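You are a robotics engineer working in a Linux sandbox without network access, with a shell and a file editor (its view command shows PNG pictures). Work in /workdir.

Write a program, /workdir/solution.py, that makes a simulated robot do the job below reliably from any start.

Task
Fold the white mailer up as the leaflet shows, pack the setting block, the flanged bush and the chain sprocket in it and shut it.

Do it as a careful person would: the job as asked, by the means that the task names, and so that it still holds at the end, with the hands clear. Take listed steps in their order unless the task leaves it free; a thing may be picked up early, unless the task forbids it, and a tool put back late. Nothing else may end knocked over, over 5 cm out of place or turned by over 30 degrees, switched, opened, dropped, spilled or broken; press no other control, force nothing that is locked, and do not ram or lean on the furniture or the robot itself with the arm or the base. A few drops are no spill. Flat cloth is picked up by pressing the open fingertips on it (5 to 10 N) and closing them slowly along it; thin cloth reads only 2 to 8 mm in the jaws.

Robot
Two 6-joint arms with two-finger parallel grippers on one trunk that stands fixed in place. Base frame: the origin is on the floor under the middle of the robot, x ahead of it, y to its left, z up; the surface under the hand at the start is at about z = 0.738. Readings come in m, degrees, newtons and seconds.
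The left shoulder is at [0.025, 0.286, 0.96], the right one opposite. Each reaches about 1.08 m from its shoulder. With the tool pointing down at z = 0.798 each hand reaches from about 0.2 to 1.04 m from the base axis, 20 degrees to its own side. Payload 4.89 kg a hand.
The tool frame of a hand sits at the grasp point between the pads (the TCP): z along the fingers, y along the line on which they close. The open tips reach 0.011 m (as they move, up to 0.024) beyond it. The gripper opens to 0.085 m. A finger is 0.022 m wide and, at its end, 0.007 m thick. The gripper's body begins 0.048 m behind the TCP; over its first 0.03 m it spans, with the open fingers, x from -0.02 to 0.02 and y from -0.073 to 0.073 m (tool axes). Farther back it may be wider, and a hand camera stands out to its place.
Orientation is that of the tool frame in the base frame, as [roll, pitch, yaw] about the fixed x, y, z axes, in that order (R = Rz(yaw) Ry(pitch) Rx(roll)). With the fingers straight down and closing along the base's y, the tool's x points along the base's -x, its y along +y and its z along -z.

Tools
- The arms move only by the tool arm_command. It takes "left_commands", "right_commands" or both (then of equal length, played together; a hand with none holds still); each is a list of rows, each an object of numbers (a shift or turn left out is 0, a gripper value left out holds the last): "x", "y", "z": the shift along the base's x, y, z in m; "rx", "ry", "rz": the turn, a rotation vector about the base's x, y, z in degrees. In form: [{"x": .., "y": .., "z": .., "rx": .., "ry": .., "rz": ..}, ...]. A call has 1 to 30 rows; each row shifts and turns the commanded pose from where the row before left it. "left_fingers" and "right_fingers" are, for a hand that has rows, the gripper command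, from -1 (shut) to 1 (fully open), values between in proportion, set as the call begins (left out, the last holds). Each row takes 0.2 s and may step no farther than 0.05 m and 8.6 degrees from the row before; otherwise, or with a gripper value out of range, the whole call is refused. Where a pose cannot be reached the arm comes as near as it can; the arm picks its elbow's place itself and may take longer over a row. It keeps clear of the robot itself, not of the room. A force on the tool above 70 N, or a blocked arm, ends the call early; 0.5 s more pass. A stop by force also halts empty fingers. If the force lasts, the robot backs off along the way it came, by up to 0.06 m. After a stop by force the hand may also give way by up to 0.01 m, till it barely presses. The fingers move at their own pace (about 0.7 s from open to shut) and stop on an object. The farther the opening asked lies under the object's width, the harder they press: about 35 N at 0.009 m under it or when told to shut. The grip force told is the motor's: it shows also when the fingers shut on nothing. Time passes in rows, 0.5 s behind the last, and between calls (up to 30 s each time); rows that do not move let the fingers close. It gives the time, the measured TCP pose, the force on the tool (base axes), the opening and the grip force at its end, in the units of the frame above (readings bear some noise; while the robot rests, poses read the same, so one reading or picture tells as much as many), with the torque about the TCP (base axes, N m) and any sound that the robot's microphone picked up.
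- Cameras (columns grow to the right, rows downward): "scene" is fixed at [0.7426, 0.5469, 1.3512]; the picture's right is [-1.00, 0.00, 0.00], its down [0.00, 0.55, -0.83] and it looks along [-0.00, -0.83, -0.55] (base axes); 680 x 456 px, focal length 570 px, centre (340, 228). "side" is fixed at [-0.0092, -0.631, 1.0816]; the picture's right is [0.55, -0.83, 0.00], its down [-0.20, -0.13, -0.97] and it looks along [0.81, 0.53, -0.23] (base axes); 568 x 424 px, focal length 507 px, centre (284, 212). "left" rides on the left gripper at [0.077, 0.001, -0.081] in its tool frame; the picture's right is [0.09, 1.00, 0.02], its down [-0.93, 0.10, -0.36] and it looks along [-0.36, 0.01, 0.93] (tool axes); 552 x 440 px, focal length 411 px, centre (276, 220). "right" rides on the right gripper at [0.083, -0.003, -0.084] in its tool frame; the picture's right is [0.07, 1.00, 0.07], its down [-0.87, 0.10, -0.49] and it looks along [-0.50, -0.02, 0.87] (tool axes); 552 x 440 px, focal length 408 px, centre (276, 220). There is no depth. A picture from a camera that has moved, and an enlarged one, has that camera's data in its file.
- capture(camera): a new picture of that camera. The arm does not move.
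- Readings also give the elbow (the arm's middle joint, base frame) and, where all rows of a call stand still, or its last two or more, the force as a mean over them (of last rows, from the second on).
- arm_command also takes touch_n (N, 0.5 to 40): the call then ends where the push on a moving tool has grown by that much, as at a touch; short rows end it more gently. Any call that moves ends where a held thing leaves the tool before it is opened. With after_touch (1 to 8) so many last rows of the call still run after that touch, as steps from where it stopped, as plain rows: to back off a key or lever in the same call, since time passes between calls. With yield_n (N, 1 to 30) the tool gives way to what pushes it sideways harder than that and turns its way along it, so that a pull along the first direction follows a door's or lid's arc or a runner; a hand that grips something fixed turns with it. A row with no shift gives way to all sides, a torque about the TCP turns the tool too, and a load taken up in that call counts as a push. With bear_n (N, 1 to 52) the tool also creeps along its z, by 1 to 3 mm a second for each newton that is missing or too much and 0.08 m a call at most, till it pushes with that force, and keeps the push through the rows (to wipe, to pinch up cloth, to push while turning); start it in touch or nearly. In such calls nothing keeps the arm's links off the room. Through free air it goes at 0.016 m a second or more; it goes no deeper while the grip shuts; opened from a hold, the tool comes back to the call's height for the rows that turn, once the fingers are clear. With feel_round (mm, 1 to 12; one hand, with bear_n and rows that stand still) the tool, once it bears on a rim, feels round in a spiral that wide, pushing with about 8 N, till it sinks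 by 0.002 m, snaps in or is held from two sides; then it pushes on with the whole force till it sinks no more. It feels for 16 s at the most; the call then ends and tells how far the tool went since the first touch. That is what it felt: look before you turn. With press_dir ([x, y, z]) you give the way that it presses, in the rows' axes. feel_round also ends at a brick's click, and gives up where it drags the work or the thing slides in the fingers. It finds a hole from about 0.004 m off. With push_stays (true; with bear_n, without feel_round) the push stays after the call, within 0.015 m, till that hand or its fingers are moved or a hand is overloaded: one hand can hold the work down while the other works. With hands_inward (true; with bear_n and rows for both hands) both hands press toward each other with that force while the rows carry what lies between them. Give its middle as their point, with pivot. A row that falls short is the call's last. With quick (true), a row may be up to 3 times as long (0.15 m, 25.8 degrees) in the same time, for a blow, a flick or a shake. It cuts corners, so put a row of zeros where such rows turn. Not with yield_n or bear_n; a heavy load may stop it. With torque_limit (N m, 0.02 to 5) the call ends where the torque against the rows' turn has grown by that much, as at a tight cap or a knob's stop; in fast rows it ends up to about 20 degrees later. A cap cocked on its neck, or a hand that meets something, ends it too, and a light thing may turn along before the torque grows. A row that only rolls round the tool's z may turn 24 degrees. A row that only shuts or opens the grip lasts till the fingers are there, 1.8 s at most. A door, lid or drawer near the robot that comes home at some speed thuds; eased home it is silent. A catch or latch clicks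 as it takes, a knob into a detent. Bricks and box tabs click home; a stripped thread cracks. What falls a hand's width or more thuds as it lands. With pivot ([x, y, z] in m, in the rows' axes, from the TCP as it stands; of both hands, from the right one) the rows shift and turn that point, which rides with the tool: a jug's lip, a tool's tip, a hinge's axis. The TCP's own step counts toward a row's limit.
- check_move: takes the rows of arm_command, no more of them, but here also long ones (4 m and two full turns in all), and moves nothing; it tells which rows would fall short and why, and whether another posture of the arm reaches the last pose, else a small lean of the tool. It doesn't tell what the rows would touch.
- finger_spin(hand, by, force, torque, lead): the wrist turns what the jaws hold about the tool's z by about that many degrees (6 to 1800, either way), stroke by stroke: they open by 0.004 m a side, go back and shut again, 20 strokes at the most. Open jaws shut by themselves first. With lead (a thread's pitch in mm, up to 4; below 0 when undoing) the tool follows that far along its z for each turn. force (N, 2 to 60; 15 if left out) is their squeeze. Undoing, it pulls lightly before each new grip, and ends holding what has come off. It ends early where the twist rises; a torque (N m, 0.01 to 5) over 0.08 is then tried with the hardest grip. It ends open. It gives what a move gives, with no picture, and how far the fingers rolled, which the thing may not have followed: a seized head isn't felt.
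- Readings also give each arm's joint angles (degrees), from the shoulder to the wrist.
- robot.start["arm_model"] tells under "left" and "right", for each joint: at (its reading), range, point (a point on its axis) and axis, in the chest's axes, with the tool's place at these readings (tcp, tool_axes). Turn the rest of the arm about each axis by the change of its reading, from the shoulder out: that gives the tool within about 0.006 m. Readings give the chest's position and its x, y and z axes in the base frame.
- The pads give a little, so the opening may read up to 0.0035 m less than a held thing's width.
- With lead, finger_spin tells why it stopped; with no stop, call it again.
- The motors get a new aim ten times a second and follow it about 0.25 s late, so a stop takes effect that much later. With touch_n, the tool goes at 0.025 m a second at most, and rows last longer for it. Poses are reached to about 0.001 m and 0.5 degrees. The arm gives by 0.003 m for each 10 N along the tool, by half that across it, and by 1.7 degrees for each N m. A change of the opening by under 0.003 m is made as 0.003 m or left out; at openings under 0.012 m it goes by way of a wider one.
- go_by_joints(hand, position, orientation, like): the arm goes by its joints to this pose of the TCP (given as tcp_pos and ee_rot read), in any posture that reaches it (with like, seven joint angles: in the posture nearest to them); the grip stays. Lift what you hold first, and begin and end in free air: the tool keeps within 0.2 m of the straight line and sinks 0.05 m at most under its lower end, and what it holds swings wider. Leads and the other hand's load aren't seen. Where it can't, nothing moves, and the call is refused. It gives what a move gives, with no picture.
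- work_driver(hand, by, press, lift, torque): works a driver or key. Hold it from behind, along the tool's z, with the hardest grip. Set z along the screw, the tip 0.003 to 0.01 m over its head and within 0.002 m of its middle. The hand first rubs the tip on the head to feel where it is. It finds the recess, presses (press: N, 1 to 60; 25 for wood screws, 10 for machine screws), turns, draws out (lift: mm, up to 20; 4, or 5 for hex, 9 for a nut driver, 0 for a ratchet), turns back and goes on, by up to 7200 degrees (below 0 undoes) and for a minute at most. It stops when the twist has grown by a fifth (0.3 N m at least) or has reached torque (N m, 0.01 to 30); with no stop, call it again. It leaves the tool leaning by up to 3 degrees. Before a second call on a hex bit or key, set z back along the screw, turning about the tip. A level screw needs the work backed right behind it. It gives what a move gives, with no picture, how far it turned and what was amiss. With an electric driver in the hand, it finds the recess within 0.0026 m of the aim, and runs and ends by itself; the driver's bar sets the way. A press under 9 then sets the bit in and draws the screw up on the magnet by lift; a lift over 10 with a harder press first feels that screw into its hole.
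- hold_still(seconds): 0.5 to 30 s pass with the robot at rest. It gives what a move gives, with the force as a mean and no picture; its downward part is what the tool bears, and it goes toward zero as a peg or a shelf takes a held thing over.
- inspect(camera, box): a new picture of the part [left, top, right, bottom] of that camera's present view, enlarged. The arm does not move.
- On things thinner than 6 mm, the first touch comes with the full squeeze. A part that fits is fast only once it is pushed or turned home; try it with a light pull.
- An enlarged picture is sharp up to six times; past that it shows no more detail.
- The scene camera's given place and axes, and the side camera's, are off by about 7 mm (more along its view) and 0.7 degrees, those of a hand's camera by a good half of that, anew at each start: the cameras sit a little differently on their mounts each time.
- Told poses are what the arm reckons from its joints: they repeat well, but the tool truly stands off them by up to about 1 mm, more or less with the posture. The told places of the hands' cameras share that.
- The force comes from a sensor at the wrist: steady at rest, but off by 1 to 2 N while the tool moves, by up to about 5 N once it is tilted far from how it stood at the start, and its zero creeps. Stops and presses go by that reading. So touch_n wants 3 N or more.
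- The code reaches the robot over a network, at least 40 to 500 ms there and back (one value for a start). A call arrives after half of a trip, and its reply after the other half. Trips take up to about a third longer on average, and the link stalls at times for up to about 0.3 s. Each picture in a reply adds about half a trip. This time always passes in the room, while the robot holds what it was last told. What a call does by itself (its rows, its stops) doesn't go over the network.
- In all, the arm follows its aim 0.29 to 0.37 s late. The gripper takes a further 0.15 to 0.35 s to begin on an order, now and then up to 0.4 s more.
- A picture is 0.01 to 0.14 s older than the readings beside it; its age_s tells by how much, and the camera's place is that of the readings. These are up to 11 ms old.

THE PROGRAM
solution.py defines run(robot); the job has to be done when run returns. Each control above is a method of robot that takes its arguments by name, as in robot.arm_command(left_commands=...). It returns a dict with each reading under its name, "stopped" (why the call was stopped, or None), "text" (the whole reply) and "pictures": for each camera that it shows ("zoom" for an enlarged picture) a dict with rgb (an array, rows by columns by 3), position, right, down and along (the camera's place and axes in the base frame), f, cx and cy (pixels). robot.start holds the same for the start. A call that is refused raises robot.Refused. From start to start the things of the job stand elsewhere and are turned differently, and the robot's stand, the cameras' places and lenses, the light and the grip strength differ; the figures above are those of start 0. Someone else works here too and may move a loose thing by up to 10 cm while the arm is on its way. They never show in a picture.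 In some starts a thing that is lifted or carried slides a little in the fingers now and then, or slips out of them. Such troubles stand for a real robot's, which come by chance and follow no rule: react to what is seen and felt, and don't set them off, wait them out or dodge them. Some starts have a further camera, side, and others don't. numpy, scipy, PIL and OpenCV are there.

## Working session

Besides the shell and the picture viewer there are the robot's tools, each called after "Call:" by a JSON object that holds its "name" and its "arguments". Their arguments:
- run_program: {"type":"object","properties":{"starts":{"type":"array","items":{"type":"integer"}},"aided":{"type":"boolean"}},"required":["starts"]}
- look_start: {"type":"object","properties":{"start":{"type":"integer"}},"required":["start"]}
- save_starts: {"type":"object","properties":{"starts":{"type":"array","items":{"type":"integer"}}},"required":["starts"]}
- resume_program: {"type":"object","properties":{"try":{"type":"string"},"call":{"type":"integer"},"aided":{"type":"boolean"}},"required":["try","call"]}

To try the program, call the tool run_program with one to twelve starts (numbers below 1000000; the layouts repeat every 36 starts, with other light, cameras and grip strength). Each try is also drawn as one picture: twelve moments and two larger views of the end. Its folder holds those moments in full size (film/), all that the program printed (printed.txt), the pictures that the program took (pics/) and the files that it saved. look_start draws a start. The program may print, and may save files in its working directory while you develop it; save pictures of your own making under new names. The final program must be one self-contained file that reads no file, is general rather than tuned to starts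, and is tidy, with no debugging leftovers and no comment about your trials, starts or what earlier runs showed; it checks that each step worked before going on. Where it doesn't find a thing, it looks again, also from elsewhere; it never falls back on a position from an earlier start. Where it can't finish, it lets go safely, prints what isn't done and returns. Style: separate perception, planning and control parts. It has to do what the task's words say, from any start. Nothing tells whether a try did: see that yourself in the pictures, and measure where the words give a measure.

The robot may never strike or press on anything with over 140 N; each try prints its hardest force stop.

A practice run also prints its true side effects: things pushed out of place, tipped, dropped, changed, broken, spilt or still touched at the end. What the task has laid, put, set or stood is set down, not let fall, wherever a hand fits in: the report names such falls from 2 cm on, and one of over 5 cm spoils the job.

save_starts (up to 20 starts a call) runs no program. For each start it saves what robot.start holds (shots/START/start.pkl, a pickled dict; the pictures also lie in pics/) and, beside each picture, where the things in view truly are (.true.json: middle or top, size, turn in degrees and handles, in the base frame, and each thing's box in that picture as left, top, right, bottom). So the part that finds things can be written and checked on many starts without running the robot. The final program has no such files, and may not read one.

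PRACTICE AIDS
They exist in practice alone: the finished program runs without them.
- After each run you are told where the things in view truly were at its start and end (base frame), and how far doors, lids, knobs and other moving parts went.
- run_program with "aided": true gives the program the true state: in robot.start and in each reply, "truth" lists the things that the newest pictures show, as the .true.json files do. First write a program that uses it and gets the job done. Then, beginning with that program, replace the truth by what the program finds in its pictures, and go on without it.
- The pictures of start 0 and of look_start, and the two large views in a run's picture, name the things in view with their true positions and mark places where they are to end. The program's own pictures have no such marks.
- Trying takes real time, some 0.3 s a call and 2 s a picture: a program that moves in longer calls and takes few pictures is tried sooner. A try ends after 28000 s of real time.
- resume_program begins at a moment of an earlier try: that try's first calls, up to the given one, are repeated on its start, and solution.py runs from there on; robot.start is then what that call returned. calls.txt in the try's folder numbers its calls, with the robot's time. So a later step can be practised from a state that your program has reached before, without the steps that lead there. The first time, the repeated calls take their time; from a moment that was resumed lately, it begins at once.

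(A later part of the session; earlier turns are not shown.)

View /workdir/w/a.png

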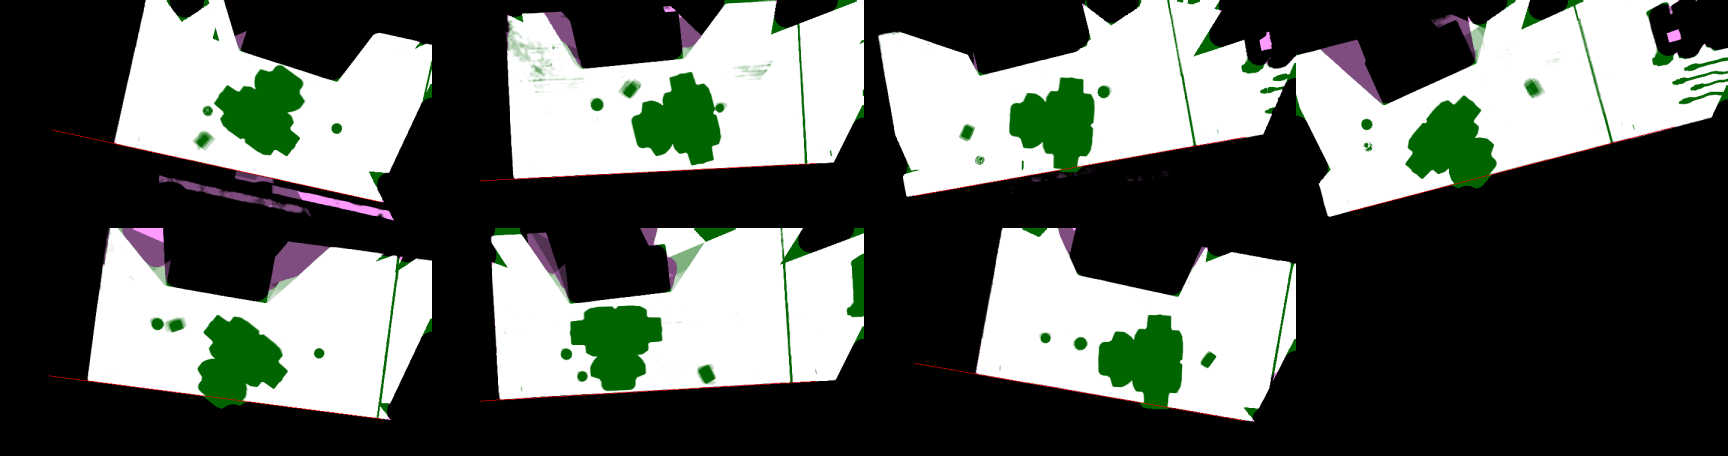

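```bash
cd /workdir && ls && wc -l src/*.py && cat src/a_geometry.py src/b1_shapes.py
```

```text
__pycache__
dev
pics
runs
shots
solution.py
src
start0
w
  123 src/a_geometry.py
  101 src/b1_shapes.py
  268 src/b2_vision.py
  178 src/b3_things.py
   66 src/c0_arm.py
  307 src/c1_plans.py
  163 src/d_control.py
  519 src/e_job.py
   71 src/z_debug.py
 1796 total
"""Fold the white mailer, pack the three parts in it and shut it.

Lengths are in millimetres and angles in degrees. A pose is a 4x4 matrix. A hand's pose has
the tool's axes and its origin between the tips of the shut fingers.

The mailer's frame lies on the bench under the middle of its base: x to its right, y from the
front wall toward the lid. The bench's frame lies on its front edge: x along it, y inward.
"""
import itertools

import cv2
import numpy as np
from scipy.spatial.transform import Rotation

# ======================================================================================
# Geometry
# ======================================================================================

X, Y, Z = np.eye(3)
TIP = 24.0  # shut fingertips beyond the TCP


class Trouble(Exception):
    """A step did not work."""


class Slipped(Trouble):
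    """A held part left the fingers."""


def unit(vectors):
    vectors = np.asarray(vectors, float)
    return vectors / (np.linalg.norm(vectors, axis=-1, keepdims=True) + 1e-12)


def cos_sin(angle):
    return np.cos(np.radians(angle)), np.sin(np.radians(angle))


def wrap(angle, period=360.0):
    return (angle + period / 2) % period - period / 2


def pose(axes, origin):
    matrix = np.eye(4)
    matrix[:3, :3], matrix[:3, 3] = axes, origin
    return matrix


def shift(x, y, z):
    return pose(np.eye(3), (x, y, z))


def rotation(vector):
    return cv2.Rodrigues(np.radians(np.asarray(vector, float)))[0]


def turn(axis, angle, through=(0, 0, 0)):
    axes = rotation(unit(axis) * angle)
    return pose(axes, np.asarray(through) - axes @ through)


def level(x, y, z, yaw):
    return pose(rotation(Z * yaw), (x, y, z))


def yaw_of(frame):
    return np.degrees(np.arctan2(frame[1, 0], frame[0, 0]))


def apply(frame, points):
    return np.asarray(points, float) @ frame[:3, :3].T + frame[:3, 3]


def inverse(frame):
    return np.linalg.inv(frame)


def rigid(frame):
    return pose(frame[:3, :3] / np.linalg.norm(frame[:3, 0]), frame[:3, 3])


def difference(start, end):
    """The shift and the rotation vector that lead from one pose to another."""
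    turned = Rotation.from_matrix(rigid(end)[:3, :3] @ rigid(start)[:3, :3].T)
    return end[:3, 3] - start[:3, 3], turned.as_rotvec(degrees=True)


def between(start, end, share):
    moved, turned = difference(start, end)
    return pose(rotation(turned * share) @ start[:3, :3], start[:3, 3] + moved * share)


def steps(first, last, step):
    return np.linspace(first, last, int(np.ceil(abs(last - first) / step)) + 1)


def at_height(points, z):
    points = np.asarray(points, float)
    return np.concatenate([points, np.full(points.shape[:-1] + (1,), float(z))], -1)


def tool(point, along, camera_side, contact=(0, 0, 0)):
    """The hand's pose that points `along` and puts its own point `contact` on `point`."""
    z = unit(along)
    x = unit(camera_side - z * (z @ camera_side))
    axes = np.stack([x, np.cross(z, x), z], 1)
    return pose(axes, np.asarray(point, float) - axes @ contact)


def backed(hand_pose, distance):
    return hand_pose @ shift(0, 0, -distance)


def raised(hand_pose, height):
    return shift(0, 0, height) @ hand_pose


def tip_level(opening):
    """The z of the fingertips in the hand's frame: the linkage draws them back as it opens."""
    return np.sqrt(57.0 ** 2 - (opening / 2 - 6) ** 2) - 56.7


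# ======================================================================================
# Shapes of the mailer and of the hands
# ======================================================================================

CARD = 3.0
WALL_Y, EAR_X, SIDE_X, WING_X = 51.5, 80.0, 83.0, 72.0  # creases
LID_Z, LID_LENGTH = 51.0, 99.5


def mirrored(half):
    """The whole outline, from its right half."""
    return half + [(-x, y) for x, y in reversed(half) if x]


class Panel:
    """A piece of the flat blank between creases, hinged to its parent."""

    def __init__(self, parent, hinge, axis, outline):
        self.parent, self.hinge, self.axis = parent, np.array([*hinge, CARD / 2]), axis
        self.outline = np.array(outline, float)
        if cv2.contourArea(self.outline.astype("f4"), True) < 0:
            self.outline = self.outline[::-1]
        points, outward = [], []
        for a, b in zip(self.outline, np.roll(self.outline, -1, 0)):
            count = max(1, round(np.linalg.norm(b - a) / 4))
            points += [a + (b - a) * (k + 0.5) / count for k in range(count)]
            outward += [unit([b[1] - a[1], a[0] - b[0]])] * count
        self.rim, self.outward = np.array(points), np.array(outward)


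def cut_panels():
    panels = {
        "base": Panel(None, (0, 0), X, mirrored([(83, -51.5), (83, 51.5)])),
        "front": Panel("base", (0, -WALL_Y), -X, mirrored(
            [(0, -89.5), (5.5, -91), (9.5, -95), (11, -100.5), (80.5, -100.5), (80.5, -51.5)])),
        "back": Panel("base", (0, WALL_Y), X, mirrored([(80.5, 51.5), (80.5, 101)])),
        "lid": Panel("back", (0, 101), X, mirrored([(73, 101), (73, 200.5)])),
        "flap": Panel("lid", (0, 200.5), X, mirrored(
            [(67.5, 200.5), (67.5, 221), (66, 229), (61, 236.5), (54, 241.3), (46, 243)])),
    }
    ear = [(80.5, 54.8), (123.5, 54.8), (127.5, 58.8), (127.5, 82.3), (102.5, 96.5), (80.5, 98.5)]
    wing = [(73, 103.3), (78.5, 104.3), (85, 107.8), (92, 114), (99, 122.5), (105.5, 133),
            (112, 145.3), (112, 179.5), (73, 193.3)]
    for side in (-1, 1):
        for name, parent, hinge, outline in (
                ("front ear", "front", EAR_X, [(x, -y) for x, y in ear]),
                ("back ear", "back", EAR_X, ear),
                ("wing", "lid", WING_X, wing),
                ("outer", "base", SIDE_X, [(83, -53), (133, -53), (133, 53), (83, 53)]),
                ("top", ("outer", side), 133, [(133, -49), (139, -49), (139, 49), (133, 49)]),
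                ("inner", ("top", side), 139, [(139, -49), (186.3, -46), (186.3, -10), (189.3, -8),
                                               (189.3, 8), (186.3, 10), (186.3, 46), (139, 49)])):
            panels[name, side] = Panel(parent, (side * hinge, 0), -side * Y,
                                       np.array(outline) * (side, 1))
    return panels


def within(outline, points):
    """How deep each point lies inside an outline; negative outside."""
    contour = np.asarray(outline, "f4")
    return np.array([cv2.pointPolygonTest(contour, (float(p[0]), float(p[1])), True)
                     for p in points])


PANELS = cut_panels()
CUT_EDGES = {name: np.max([within(other.outline, panel.rim + 0.8 * panel.outward)
                           for other in PANELS.values()], 0) < 0 for name, panel in PANELS.items()}
BLANK = np.array(mirrored(
    [(0, -89.5), (11, -100.5), (80.5, -100.5), (102.5, -96.5), (127.5, -82.3), (127.5, -53),
     (186.3, -46), (189.3, 0), (186.3, 46), (127.5, 53), (127.5, 82.3), (102.5, 96.5), (73, 102),
     (92, 114), (112, 145.3), (112, 179.5), (73, 193.3), (67.5, 221), (61, 236.5), (46, 243)]))


def panel_frames(frame, folds):
    """Each panel's pose, for the mailer's frame and the angles of its creases."""
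    frames = {None: frame}
    for name, panel in PANELS.items():
        frames[name] = frames[panel.parent]
        if folds.get(name):
            frames[name] = frames[name] @ turn(panel.axis, folds[name], panel.hinge)
    return frames


def corners(xs, ys, zs):
    return np.array(list(itertools.product(xs, ys, zs)), float)


def finger_bodies(opening):
    """Convex pieces that hold the fingers, as points in the hand's frame."""
    face, tip = opening / 2, tip_level(opening)
    pad = corners((-11, 11), (face, face + 9), (tip, tip - 38))
    joint = corners((-14, 14), (face, face + 31), (tip - 44, tip - 58))
    link = np.vstack([joint, corners((-20, 20), (0, 70), (-88, -100))])
    pieces = [pad, np.vstack([pad * (1, 1, 0) + (0, 0, tip - 22), joint]), link]
    return [piece * (1, side, 1) for side in (-1, 1) for piece in pieces]


WRIST_BODIES = [corners((-38, 38), (-38, 38), (-75, -310)),
                corners((-55, 100), (-22, 22), (-104, -145))]
```

```bash
cd /workdir && cat src/b2_vision.py
```

```text
# ======================================================================================
# Perception
# ======================================================================================

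def told_pose(picture):
    axes = np.stack([picture["right"], picture["down"], picture["along"]], 1)
    return pose(Rotation.from_matrix(axes).as_matrix(), np.array(picture["position"]) * 1000)


def blur(image, sigma):
    return cv2.GaussianBlur(np.asarray(image, "f4"), (0, 0), sigma)


def sample(image, pixels):
    pixels = np.clip(pixels, -9, 9999).astype("f4")
    return cv2.remap(image, pixels[..., 0], pixels[..., 1], cv2.INTER_LINEAR)


class Camera:
    """A hand camera. Its `error` is a shift, a turn, and the pixels by which white card glares."""

    def __init__(self, mount):
        self.mount, self.error, self.wood = mount, np.zeros(7), None


class View:
    """A picture with the place it was taken from; `bodies` hide what lies behind them."""

    def __init__(self, picture, camera, bodies):
        self.camera, self.told = camera, told_pose(picture)
        self.focus, self.centre = picture["f"], np.array([picture["cx"], picture["cy"]]) - 0.5
        self.rgb = np.asarray(picture["rgb"], "f4")
        self.blue = blur(self.rgb[..., 2], 0.7)
        self.shades = np.log(blur(self.rgb, 0.7) + 10)
        hidden = np.zeros(self.rgb.shape[:2], "u1")
        for body in bodies:
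            ahead = body[apply(inverse(self.lens()), body)[:, 2] > 8]
            if len(ahead) > 2:
                cv2.fillConvexPoly(hidden, cv2.convexHull(self.project(ahead).astype("i4")), 1)
        self.clear = 1 - cv2.dilate(hidden, np.ones((31, 31), "u1")).astype("f4")

    def lens(self, error=None):
        error = self.camera.error if error is None else error
        return self.told @ pose(rotation(error[3:6]), error[:3])

    @property
    def eye(self):
        return self.lens()[:3, 3]

    def pixel_size(self, point):
        return np.linalg.norm(point - self.told[:3, 3]) / self.focus

    def project(self, points, error=None):
        seen = apply(inverse(self.lens(error)), points)
        return seen[..., :2] / np.maximum(seen[..., 2:], 1.0) * self.focus + self.centre


class Chart:
    """A raster over a rectangle of the floor plan, in the base's axes."""

    def __init__(self, low, high, cell):
        self.low, self.cell = np.array(low, float), cell
        self.places = np.stack(np.meshgrid(np.arange(low[0], high[0], cell),
                                           np.arange(low[1], high[1], cell)), -1)
        self.shape = self.places.shape[:2]

    def pixels(self, points):
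        return (np.asarray(points)[..., :2] - self.low) / self.cell

    def fill(self, outline):
        corners_16th = np.round(self.pixels(outline) * 16).astype("i4")
        return cv2.fillPoly(np.zeros(self.shape, "u1"), [corners_16th], 1, shift=4)

    def distances(self, region):
        """A function that tells how deep points lie in the region; negative outside."""
        inside, outside = (cv2.distanceTransform(mask.astype("u1"), cv2.DIST_L2, 5)
                           for mask in (region > 0, region == 0))
        lifted = self.cell * (inside - outside) + 999

        def depth(points):
            pixels = self.pixels(points)
            found = sample(lifted, pixels[(None,) * (3 - pixels.ndim)]) - 999
            return found.reshape(pixels.shape[:-1])
        return depth

    def mosaic(self, views, z, feature):
        """The mean over the views of feature(view, shades, seen) on the plane at height z."""
        total, weight = 0.0, 0.0
        for view in views:
            pixels = view.project(at_height(self.places, z))
            seen = (sample(view.clear, pixels) > 0.99).astype("f4")
            values = np.atleast_3d(feature(view, sample(view.shades, pixels), seen))
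            seen = cv2.erode(seen, np.ones((5, 5), "u1"))[..., None]
            total, weight = total + values * seen, weight + seen
        return (total / np.maximum(weight, 1)).astype("f4"), weight[..., 0] > 0


def contrast(image, seen, sigma):
    return image - blur(image * seen, sigma) / np.maximum(blur(seen, sigma), 1e-3)


def correlate(image, kernel):
    return cv2.filter2D(image, -1, kernel.astype("f4"), borderType=cv2.BORDER_CONSTANT)


def peak(chart, score):
    row, column = np.unravel_index(np.argmax(score), score.shape)
    return (float(score[row, column]), *chart.places[row, column])


# ---- the mailer ----------------------------------------------------------------------

class Mailer:
    """Where the mailer is, how far its creases are folded and how well pictures agreed."""

    def __init__(self, frame, folds=(), agreement=0.0):
        self.frame, self.folds, self.agreement = frame, dict(folds), agreement


def find_blank(views, z):
    """The rough frame of the flat blank: its outline is matched at every place and turn."""
    chart, patch = Chart((300, -900), (1300, 900), 4.0), Chart((-280, -280), (281, 281), 4.0)
    image, _ = chart.mosaic(views, z + CARD, lambda view, shades, seen: np.clip(
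        contrast(shades[..., 2], seen, 3), -0.3, 0.3))
    found = []
    for yaw in range(0, 360, 3):
        shape = patch.fill(apply(turn(Z, yaw), at_height(BLANK, 0)))
        found.append((*peak(chart, correlate(image, blur(shape, 1) - blur(shape, 3))), yaw))
    _, x, y, yaw = max(found)
    return level(x, y, z, yaw)


def panel_edges(name, eye, fold):
    """The panel's cut edges, and its crease where that bounds it to the eye.

    Each comes as points, their outward ways and their tangents, in the panel's frame.
    """
    panel = PANELS[name]
    outward = at_height(panel.outward, 0)
    along = np.cross(Z, outward)
    points = at_height(panel.rim, CARD if eye[2] > CARD / 2 else 0)
    keep = CUT_EDGES[name] & (np.abs(unit(eye - points)[:, 2]) > 0.25)
    crease = at_height(panel.rim, CARD / 2)
    normals = unit(np.cross(along, eye - crease))
    normals *= np.sign(np.sum(normals * outward, 1, keepdims=True))
    c, s = cos_sin(fold)
    bounding = (~CUT_EDGES[name] & (np.sum(normals * (c * outward + s * Z), 1) < -0.1) & (fold > 30)
                & (np.linalg.norm(np.cross(crease - panel.hinge, panel.axis), axis=1) < 1.2))
    crease += outward * np.sum((panel.hinge - crease) * outward, 1, keepdims=True)
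    points[bounding], outward[bounding] = (crease + normals * CARD / 2)[bounding], normals[bounding]
    return np.stack([points, outward, along])[:, keep | bounding], bounding[keep | bounding]


def visible_edges(view, frame, folds):
    """Per panel, those of its edges that no other panel hides in the view."""
    frames, visible = panel_frames(frame, folds), {}
    eyes = {name: apply(inverse(frames[name]), view.eye) for name in PANELS}
    for name, panel in PANELS.items():
        edges, on_crease = panel_edges(name, eyes[name], folds.get(name, 0.0))
        world, keep = apply(frames[name], edges[0]), np.ones(len(on_crease), bool)
        for other_name, other in PANELS.items():
            start, eye = apply(inverse(frames[other_name]), world), eyes[other_name]
            share = (CARD / 2 - start[:, 2]) / (eye[2] - start[:, 2] + 1e-9)
            crossing = keep & (share > 0) & (share < 1) & ~(on_crease & (other_name == panel.parent))
            if other is not panel and crossing.any():
                through = (start + share[:, None] * (eye - start))[crossing]
                keep[crossing] = within(other.outline, through) < -3
        visible[name] = edges[:, keep]
    return visible


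def edge_points(edges, frames, out=0.0, ahead=0.0):
    return np.vstack([apply(frames[name], points + out * outward + ahead * along)
                      for name, (points, outward, along) in edges.items()])


def fall_offsets(view, pixels, normals, reach):
    """How far along each normal the bright card ends, and whether that is seen and distinct."""
    offsets = np.arange(-np.ceil(reach) - 1.5, np.ceil(reach) + 1.6, 0.5)
    line = pixels[:, None] + offsets[None, :, None] * normals[:, None]
    across = normals[:, None, ::-1] * (1.2, -1.2)
    profile = sum(sample(view.blue, line + k * across) for k in (-1, 0, 1)) / 3
    fall, offsets = profile[:, :-4] - profile[:, 4:], offsets[2:-2]
    best = 1 + np.argmax((fall * np.exp(-0.5 * (offsets / reach) ** 2))[:, 1:-1], 1)
    rows = np.arange(len(best))
    before, top, after = (fall[rows, best + k] for k in (-1, 0, 1))
    fine = np.clip(0.5 * (after - before) / np.maximum(2 * top - before - after, 1e-3), -1, 1)
    seen = sample(view.clear, line).min(1) > 0.99
    return offsets[best] + 0.5 * fine, seen, top > 4 + 0.12 * profile[rows, best]


def fit_mailer(views, guess, doubts, reaches=(8, 5, 3, 2, 1.5, 1.5)):
    """Move the mailer's model onto the card's edges in the views.

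    `doubts` names what may change and by about how much: "x", "y", "z", "yaw", "size" (percent),
    a crease, or (camera, k) for the k-th entry of a camera's error.
    """
    keys, spread = list(doubts), np.array(list(doubts.values()), float)

    def unpack(values):
        change = dict(zip(keys, values))
        x, y, z, yaw, size = (change.get(key, 0.0) for key in ("x", "y", "z", "yaw", "size"))
        frame = guess.frame @ level(x, y, z, yaw) @ pose(np.eye(3) * (1 + size / 100), (0, 0, 0))
        folds = {name: guess.folds.get(name, 0.0) + change.get(name, 0.0) for name in PANELS}
        errors = {view.camera: view.camera.error + [change.get((view.camera, k), 0.0)
                                                    for k in range(7)] for view in views}
        return frame, folds, errors

    def draw(values, rims, out=0.0, ahead=0.0):
        frame, folds, errors = unpack(values)
        frames = panel_frames(frame, folds)
        drawn = []
        for view, edges in zip(views, rims):
            error = errors[view.camera]
            grown = out + error[6] * view.pixel_size(frame[:3, 3])
            drawn.append(view.project(edge_points(edges, frames, grown, ahead), error))
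        return drawn

    values, agreement = np.zeros(len(keys)), 0.0
    for reach in reaches:
        frame, folds, _ = unpack(values)
        rims = [visible_edges(view, frame, folds) for view in views]
        pixels = draw(values, rims)
        normals, found = [], []
        for view, here, ahead, out in zip(views, pixels, draw(values, rims, ahead=1),
                                          draw(values, rims, out=1)):
            normal = unit((ahead - here)[:, ::-1] * (1, -1))
            normal *= np.sign(np.sum(normal * (out - here), 1, keepdims=True))
            span = max(2.0, reach / view.pixel_size(frame[:3, 3]))
            normals.append(normal)
            found.append([*fall_offsets(view, here, normal, span), np.full(len(here), span)])
        offsets, seen, distinct, span = map(np.concatenate, zip(*found))
        pixels, normals = np.vstack(pixels), np.vstack(normals)
        jacobian = np.stack([np.sum((np.vstack(draw(values + nudge, rims)) - pixels) * normals, 1)
                             for nudge in np.eye(len(keys)) * 0.01], 1) / 0.01
        change = np.zeros(len(keys))
        for tolerance in (1.0, 0.6, 0.4, 0.25, 0.2, 0.2):
            misfit = offsets - jacobian @ change
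            weight = 0.3 * (seen & distinct) / (1 + (misfit / (tolerance * span)) ** 2) ** 1.5
            change = np.linalg.solve((jacobian.T * weight) @ jacobian + np.diag(spread ** -2),
                                     (jacobian.T * weight) @ offsets - values / spread ** 2)
        values = values + change
        agreement = np.sum(seen & distinct & (np.abs(misfit) < 0.6 * span)) / max(seen.sum(), 40)
    frame, folds, errors = unpack(values)
    for camera, error in errors.items():
        camera.error = error
    return Mailer(frame, folds, agreement)


def search_mailer(view, guess, reach, yaw_reach):
    """The mailer as guessed, slid and turned on the bench to where its edges suit the view best."""
    frames = panel_frames(guess.frame, guess.folds)
    edges = visible_edges(view, guess.frame, guess.folds)
    points, beyond = (edge_points(edges, frames, out)[::2] for out in (0, 1))
    sigma = 2.5 / view.pixel_size(guess.frame[:3, 3])
    slopes = np.stack(np.gradient(blur(view.shades[..., 2], sigma))[::-1], 2) * sigma
    slopes *= view.clear[..., None] / (np.linalg.norm(slopes, axis=2, keepdims=True) + 0.1)
    offsets = corners(steps(-reach, reach, 3), steps(-reach, reach, 3), [0])
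    found = []
    for yaw in steps(-yaw_reach, yaw_reach, 2):
        turned = turn(Z, yaw, guess.frame[:3, 3])
        normals = unit(view.project(apply(turned, beyond)) - view.project(apply(turned, points)))
        pixels = view.project(apply(turned, points) + offsets[:, None])
        scores = -np.sum(sample(slopes.astype("f4"), pixels) * normals, (1, 2))
        found.append((scores.max(), shift(*offsets[scores.argmax()]) @ turned))
    return Mailer(max(found, key=lambda entry: entry[0])[1] @ guess.frame, guess.folds)
```

```bash
cd /workdir && cat src/b3_things.py src/c0_arm.py
```

```text
# ---- the bench -----------------------------------------------------------------------

def disc(radius):
    return cv2.getStructuringElement(cv2.MORPH_ELLIPSE, (2 * int(radius) + 1,) * 2)


def woodenness(view, shades, _seen):
    red, green, blue = np.moveaxis(blur(shades, 0.7) - view.camera.wood, 2, 0)
    distance = np.sqrt(((red + green + blue) / 1.0) ** 2 + ((red - green) / 0.045) ** 2
                       + ((red + green - 2 * blue) / 0.36) ** 2)
    return np.clip(2.6 - distance, 0, 1)


class Bench:
    """The wooden top round the blank, with its frame.

    `room` tells how far points are from where the top ends or something large stands on it,
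    `bare` how far from anything that is neither wood nor the blank.
    """

    def __init__(self, views, blank):
        self.chart = chart = Chart((350, -900), (1300, 900), 2.5)
        z = blank[2, 3]
        card = chart.fill(apply(blank, at_height(BLANK, 0)))
        covered = cv2.dilate(card, disc(4)) > 0
        ring = (cv2.dilate(card, disc(24)) > 0) & ~covered
        for camera in {view.camera for view in views}:
            shades, seen = chart.mosaic([view for view in views if view.camera is camera], z,
                                        lambda view, shades, seen: shades)
            camera.wood = np.median(shades[ring & seen], 0)
        wood = np.maximum(chart.mosaic(views, z, woodenness)[0][..., 0], covered)
        likely, sure = (cv2.morphologyEx((wood > share).astype("u1"), cv2.MORPH_OPEN, disc(3))
                        for share in (0.52, 0.7))
        top = cv2.morphologyEx(likely, cv2.MORPH_CLOSE, disc(2))
        outlines, _ = cv2.findContours(top, cv2.RETR_EXTERNAL, cv2.CHAIN_APPROX_SIMPLE)
        top = cv2.drawContours(top * 0, [max(outlines, key=cv2.contourArea)], 0, 1, cv2.FILLED)
        self.frame = self.front_edge(top & sure, covered, z)
        self.room = chart.distances(cv2.morphologyEx(top, cv2.MORPH_CLOSE, disc(20)))
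        self.bare = chart.distances(top & likely)

    def front_edge(self, top, covered, z):
        rows, first = np.arange(len(top)), top.argmax(1)
        points = self.chart.places[rows, first][(first > 0) & ~covered[rows, first]]
        x, y = (points[np.abs(points[:, 1]) < 550] - (self.chart.cell / 2, 0)).T
        if len(x) < 120:
            raise Trouble("the bench's front edge is not seen")
        lines = [np.polyfit(y[[k, k + 100]], x[[k, k + 100]], 1) for k in range(len(x) - 100)]
        line = max(lines, key=lambda line: np.sum(np.abs(np.polyval(line, y) - x) < 4))
        for _ in range(3):
            near = np.abs(np.polyval(line, y) - x) < 5
            line = np.polyfit(y[near], x[near], 1)
        return level(line[1], 0, z, -90 - np.degrees(np.arctan(line[0])))

    def depth_of(self, points):
        return apply(inverse(self.frame), points)[..., 1]


# ---- the parts -----------------------------------------------------------------------

def circle(radius, z, centre=(0, 0)):
    return at_height(np.stack(cos_sin(np.arange(0, 360, 10.0)), 1) * radius + centre, z)


def balanced(plus, minus):
    return plus / plus.sum() - minus / minus.sum()


class Part:
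    """One of the things to pack. A kind of part tells what marks it out in a picture."""

    name, radius, grip_width, yaws, least_score = "", 0.0, 0.0, (0,), 0.0
    height = plane = 19.5

    def __init__(self):
        self.frame, self.size, self.packed = None, 1.0, False

    @property
    def place(self):
        return self.frame[:3, 3]

    def match(self, views, chart, z, allowed, variants, eye):
        """The best (score, x, y, yaw, size, height), for a part seen from `eye` relative to it."""
        features, _ = chart.mosaic(views, z + self.plane,
                                   lambda *picture: self.feature(*picture, chart.cell))
        half = chart.cell * round(48 / chart.cell)
        patch, found = Chart((-half, -half), (half + 0.1, half + 0.1), chart.cell), []
        for yaw, size, height in variants:
            def draw(*outlines):
                points = apply(turn(Z, yaw), np.vstack(outlines) * (size, size, 1)) - eye
                points = eye + points * (self.plane - eye[2]) / points[:, 2:]
                return patch.fill(cv2.convexHull(points[:, :2].astype("f4"))[:, 0])
            kernels = np.atleast_3d(self.pattern(draw, height, chart.cell))
            score = sum(correlate(features[..., k], kernels[..., k]) for k in range(kernels.shape[2]))
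            found.append((*peak(chart, score * allowed), yaw, size, height))
        return max(found)

    def find(self, views, bench, others, reach=None):
        """Look for the part, all over the bench or within reach of where it last was."""
        z = bench.frame[2, 3]
        if reach is None:
            chart, eye = Chart((450, -750), (1200, 750), 1.5), Z * 1e5
        else:
            chart = Chart(self.place[:2] - reach - 45, self.place[:2] + reach + 45, 1.0)
            eye = views[0].eye - self.place
        allowed = bench.room(chart.places) > -10
        for other in others:
            if other is not self and other.frame is not None:
                allowed &= np.linalg.norm(chart.places - other.place[:2], axis=2) > 33
        score, x, y, yaw, size, _ = self.match(
            views, chart, z, allowed, itertools.product(self.yaws, (0.96, 1.04), [self.height]), eye)
        if reach is not None:
            yaws = yaw + np.arange(-6, 7, 2) if len(self.yaws) > 1 else self.yaws
            chart = Chart((x - 55, y - 55), (x + 55, y + 55), 0.5)
            score, x, y, yaw, size, _ = self.match(
                views, chart, z, np.linalg.norm(chart.places - (x, y), axis=2) < 12,
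                itertools.product(yaws, (0.92, 0.96, 1.0, 1.04, 1.08), (18, self.height, 21)),
                views[0].eye - (x, y, z))
        self.score = score
        if score < self.least_score * (0.6 if reach is None else 1):
            return False
        self.frame, self.size = level(x, y, z, yaw), size
        return True


class Sprocket(Part):
    """A black toothed disc under a hub."""

    name, radius, grip_width, least_score = "chain sprocket", 24.5, 30.0, 0.6
    plane = 8.0

    @staticmethod
    def feature(view, shades, _seen, _cell):
        return np.clip((view.camera.wood[0] - shades[..., 0] - 0.3) / 0.4, 0, 1)

    @staticmethod
    def pattern(draw, height, cell):
        body = draw(circle(22.5, 0), circle(22.5, 4)) | draw(circle(15, 0), circle(15, height))
        return balanced(body, cv2.dilate(body, disc(9 / cell)) - body)


class Block(Part):
    """A steel block with six holes."""

    name, radius, grip_width, least_score = "setting block", 34.0, 56.0, 0.36
    yaws, width = range(0, 180, 10), 38.0

    @staticmethod
    def feature(_view, shades, seen, cell):
        return np.clip(contrast(shades.mean(2), seen, 4 / cell), -0.4, 0.3)

    def pattern(self, draw, _height, _cell):
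        holes = sum(draw(circle(3.8, self.height, (x, y))) for x in (-17, 0, 17) for y in (-9, 9))
        return balanced(draw(corners((-26, 26), (-17, 17), [self.height])) - holes, holes)


class Bush(Part):
    """A brass tube on a flange: of the wood's colour, so it is told by its round edges."""

    name, radius, grip_width, least_score = "flanged bush", 20.0, 28.0, 0.42

    @staticmethod
    def slopes(image, sigma):
        """Per pixel, the squared slope of an image times the cosine and sine of twice its bearing."""
        dy, dx = np.gradient(np.atleast_3d(blur(image, sigma)), axis=(0, 1))
        return np.stack([(dx * dx - dy * dy).sum(2), (2 * dx * dy).sum(2)], 2)

    def feature(self, _view, shades, _seen, cell):
        slopes = self.slopes(shades, 0.7 / cell) / cell ** 2
        return slopes / (np.linalg.norm(slopes, axis=2, keepdims=True) + 0.08 ** 2)

    def pattern(self, draw, height, cell):
        tube = cv2.dilate(draw(circle(14, 3), circle(14, height)), disc(2 / cell))
        flange, rim, bore = (self.slopes(draw(circle(radius, z)), 0.8 / cell)
                             for radius, z in ((20, 3), (14, height), (9, height)))
        edges = flange * (1 - tube[..., None]) + rim + 2 * bore
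        return edges / np.linalg.norm(edges, axis=2).sum()


# ======================================================================================
# Planning
# ======================================================================================

class Arm:
    """An arm's kinematics, from the model that the robot tells."""

    MOVING = [0, 1, 3, 4, 5, 6]

    def __init__(self, model, chest):
        self.known = np.array(model["at"], float)[self.MOVING]
        self.limits = np.array(model["range"], float)[self.MOVING]
        self.points = (np.array(model["point"])[self.MOVING] + chest) * 1000
        self.axes = unit(np.array(model["axis"])[self.MOVING])
        self.hand = pose(Rotation.from_matrix(np.array(model["tool_axes"]).T).as_matrix(),
                         (np.array(model["tcp"]) + chest) * 1000) @ shift(0, 0, TIP)

    def forward(self, joints):
        """The hand's pose, and a point and the direction of each joint's axis."""
        frame, points, axes = np.eye(4), [], []
        for point, axis, angle in zip(self.points, self.axes, joints - self.known):
            points.append(apply(frame, point))
            axes.append(frame[:3, :3] @ axis)
            frame = frame @ turn(axis, angle, point)
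        return frame @ self.hand, np.array(points), np.array(axes)

    def follow(self, goal, joints):
        """The joint angles near the given ones that reach the pose, and whether they do."""
        for _ in range(30):
            reached, points, axes = self.forward(joints)
            moved, turned = difference(reached, goal)
            error = np.r_[moved, 300 * np.radians(turned)]
            if np.linalg.norm(error) < 0.5:
                return joints, True
            jacobian = np.vstack([np.cross(axes, reached[:3, 3] - points).T, 300 * axes.T])
            change = jacobian.T @ np.linalg.solve(jacobian @ jacobian.T + 10 * np.eye(6), error)
            joints = joints + np.degrees(change / max(1, np.abs(change).max() / 0.3))
        return joints, False

    def posture(self, goal, flipped=False):
        """Joint angles for the pose with the elbow up, or None if it is out of reach."""
        goal = rigid(goal)
        lean = np.cross(self.hand[:3, 2], goal[:3, 2])
        angle = np.degrees(np.arctan2(np.linalg.norm(lean), self.hand[:3, 2] @ goal[:3, 2]))
        unrolled = pose(rotation(unit(lean) * angle) @ self.hand[:3, :3], goal[:3, 3])
        joints = self.known
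        for share in (0.34, 0.67, 1.0):
            joints, _ = self.follow(between(self.hand, unrolled, share), joints)
        roll = yaw_of(inverse(unrolled) @ goal) * np.sign(self.axes[5] @ self.hand[:3, 2])
        joints = joints + np.array([0, 0, 0, 0, 0, roll])
        if flipped:
            joints = joints * (1, 1, 1, 1, -1, 1) + (0, 0, 0, -180, 0, 180)
        joints, reached = self.follow(goal, joints)
        joints[5] = wrap(joints[5])
        return joints if reached and self.slack(joints) > 0 else None

    def slack(self, joints):
        """How far the joint nearest to its end is from it."""
        return min((joints - self.limits[:, 0]).min(), (self.limits[:, 1] - joints).min())

    def reaches(self, *goals):
        """Whether all the poses are reached with some range to spare."""
        postures = (self.posture(goal) for goal in goals)
        return all(joints is not None and self.slack(joints) > 10 for joints in postures)
```

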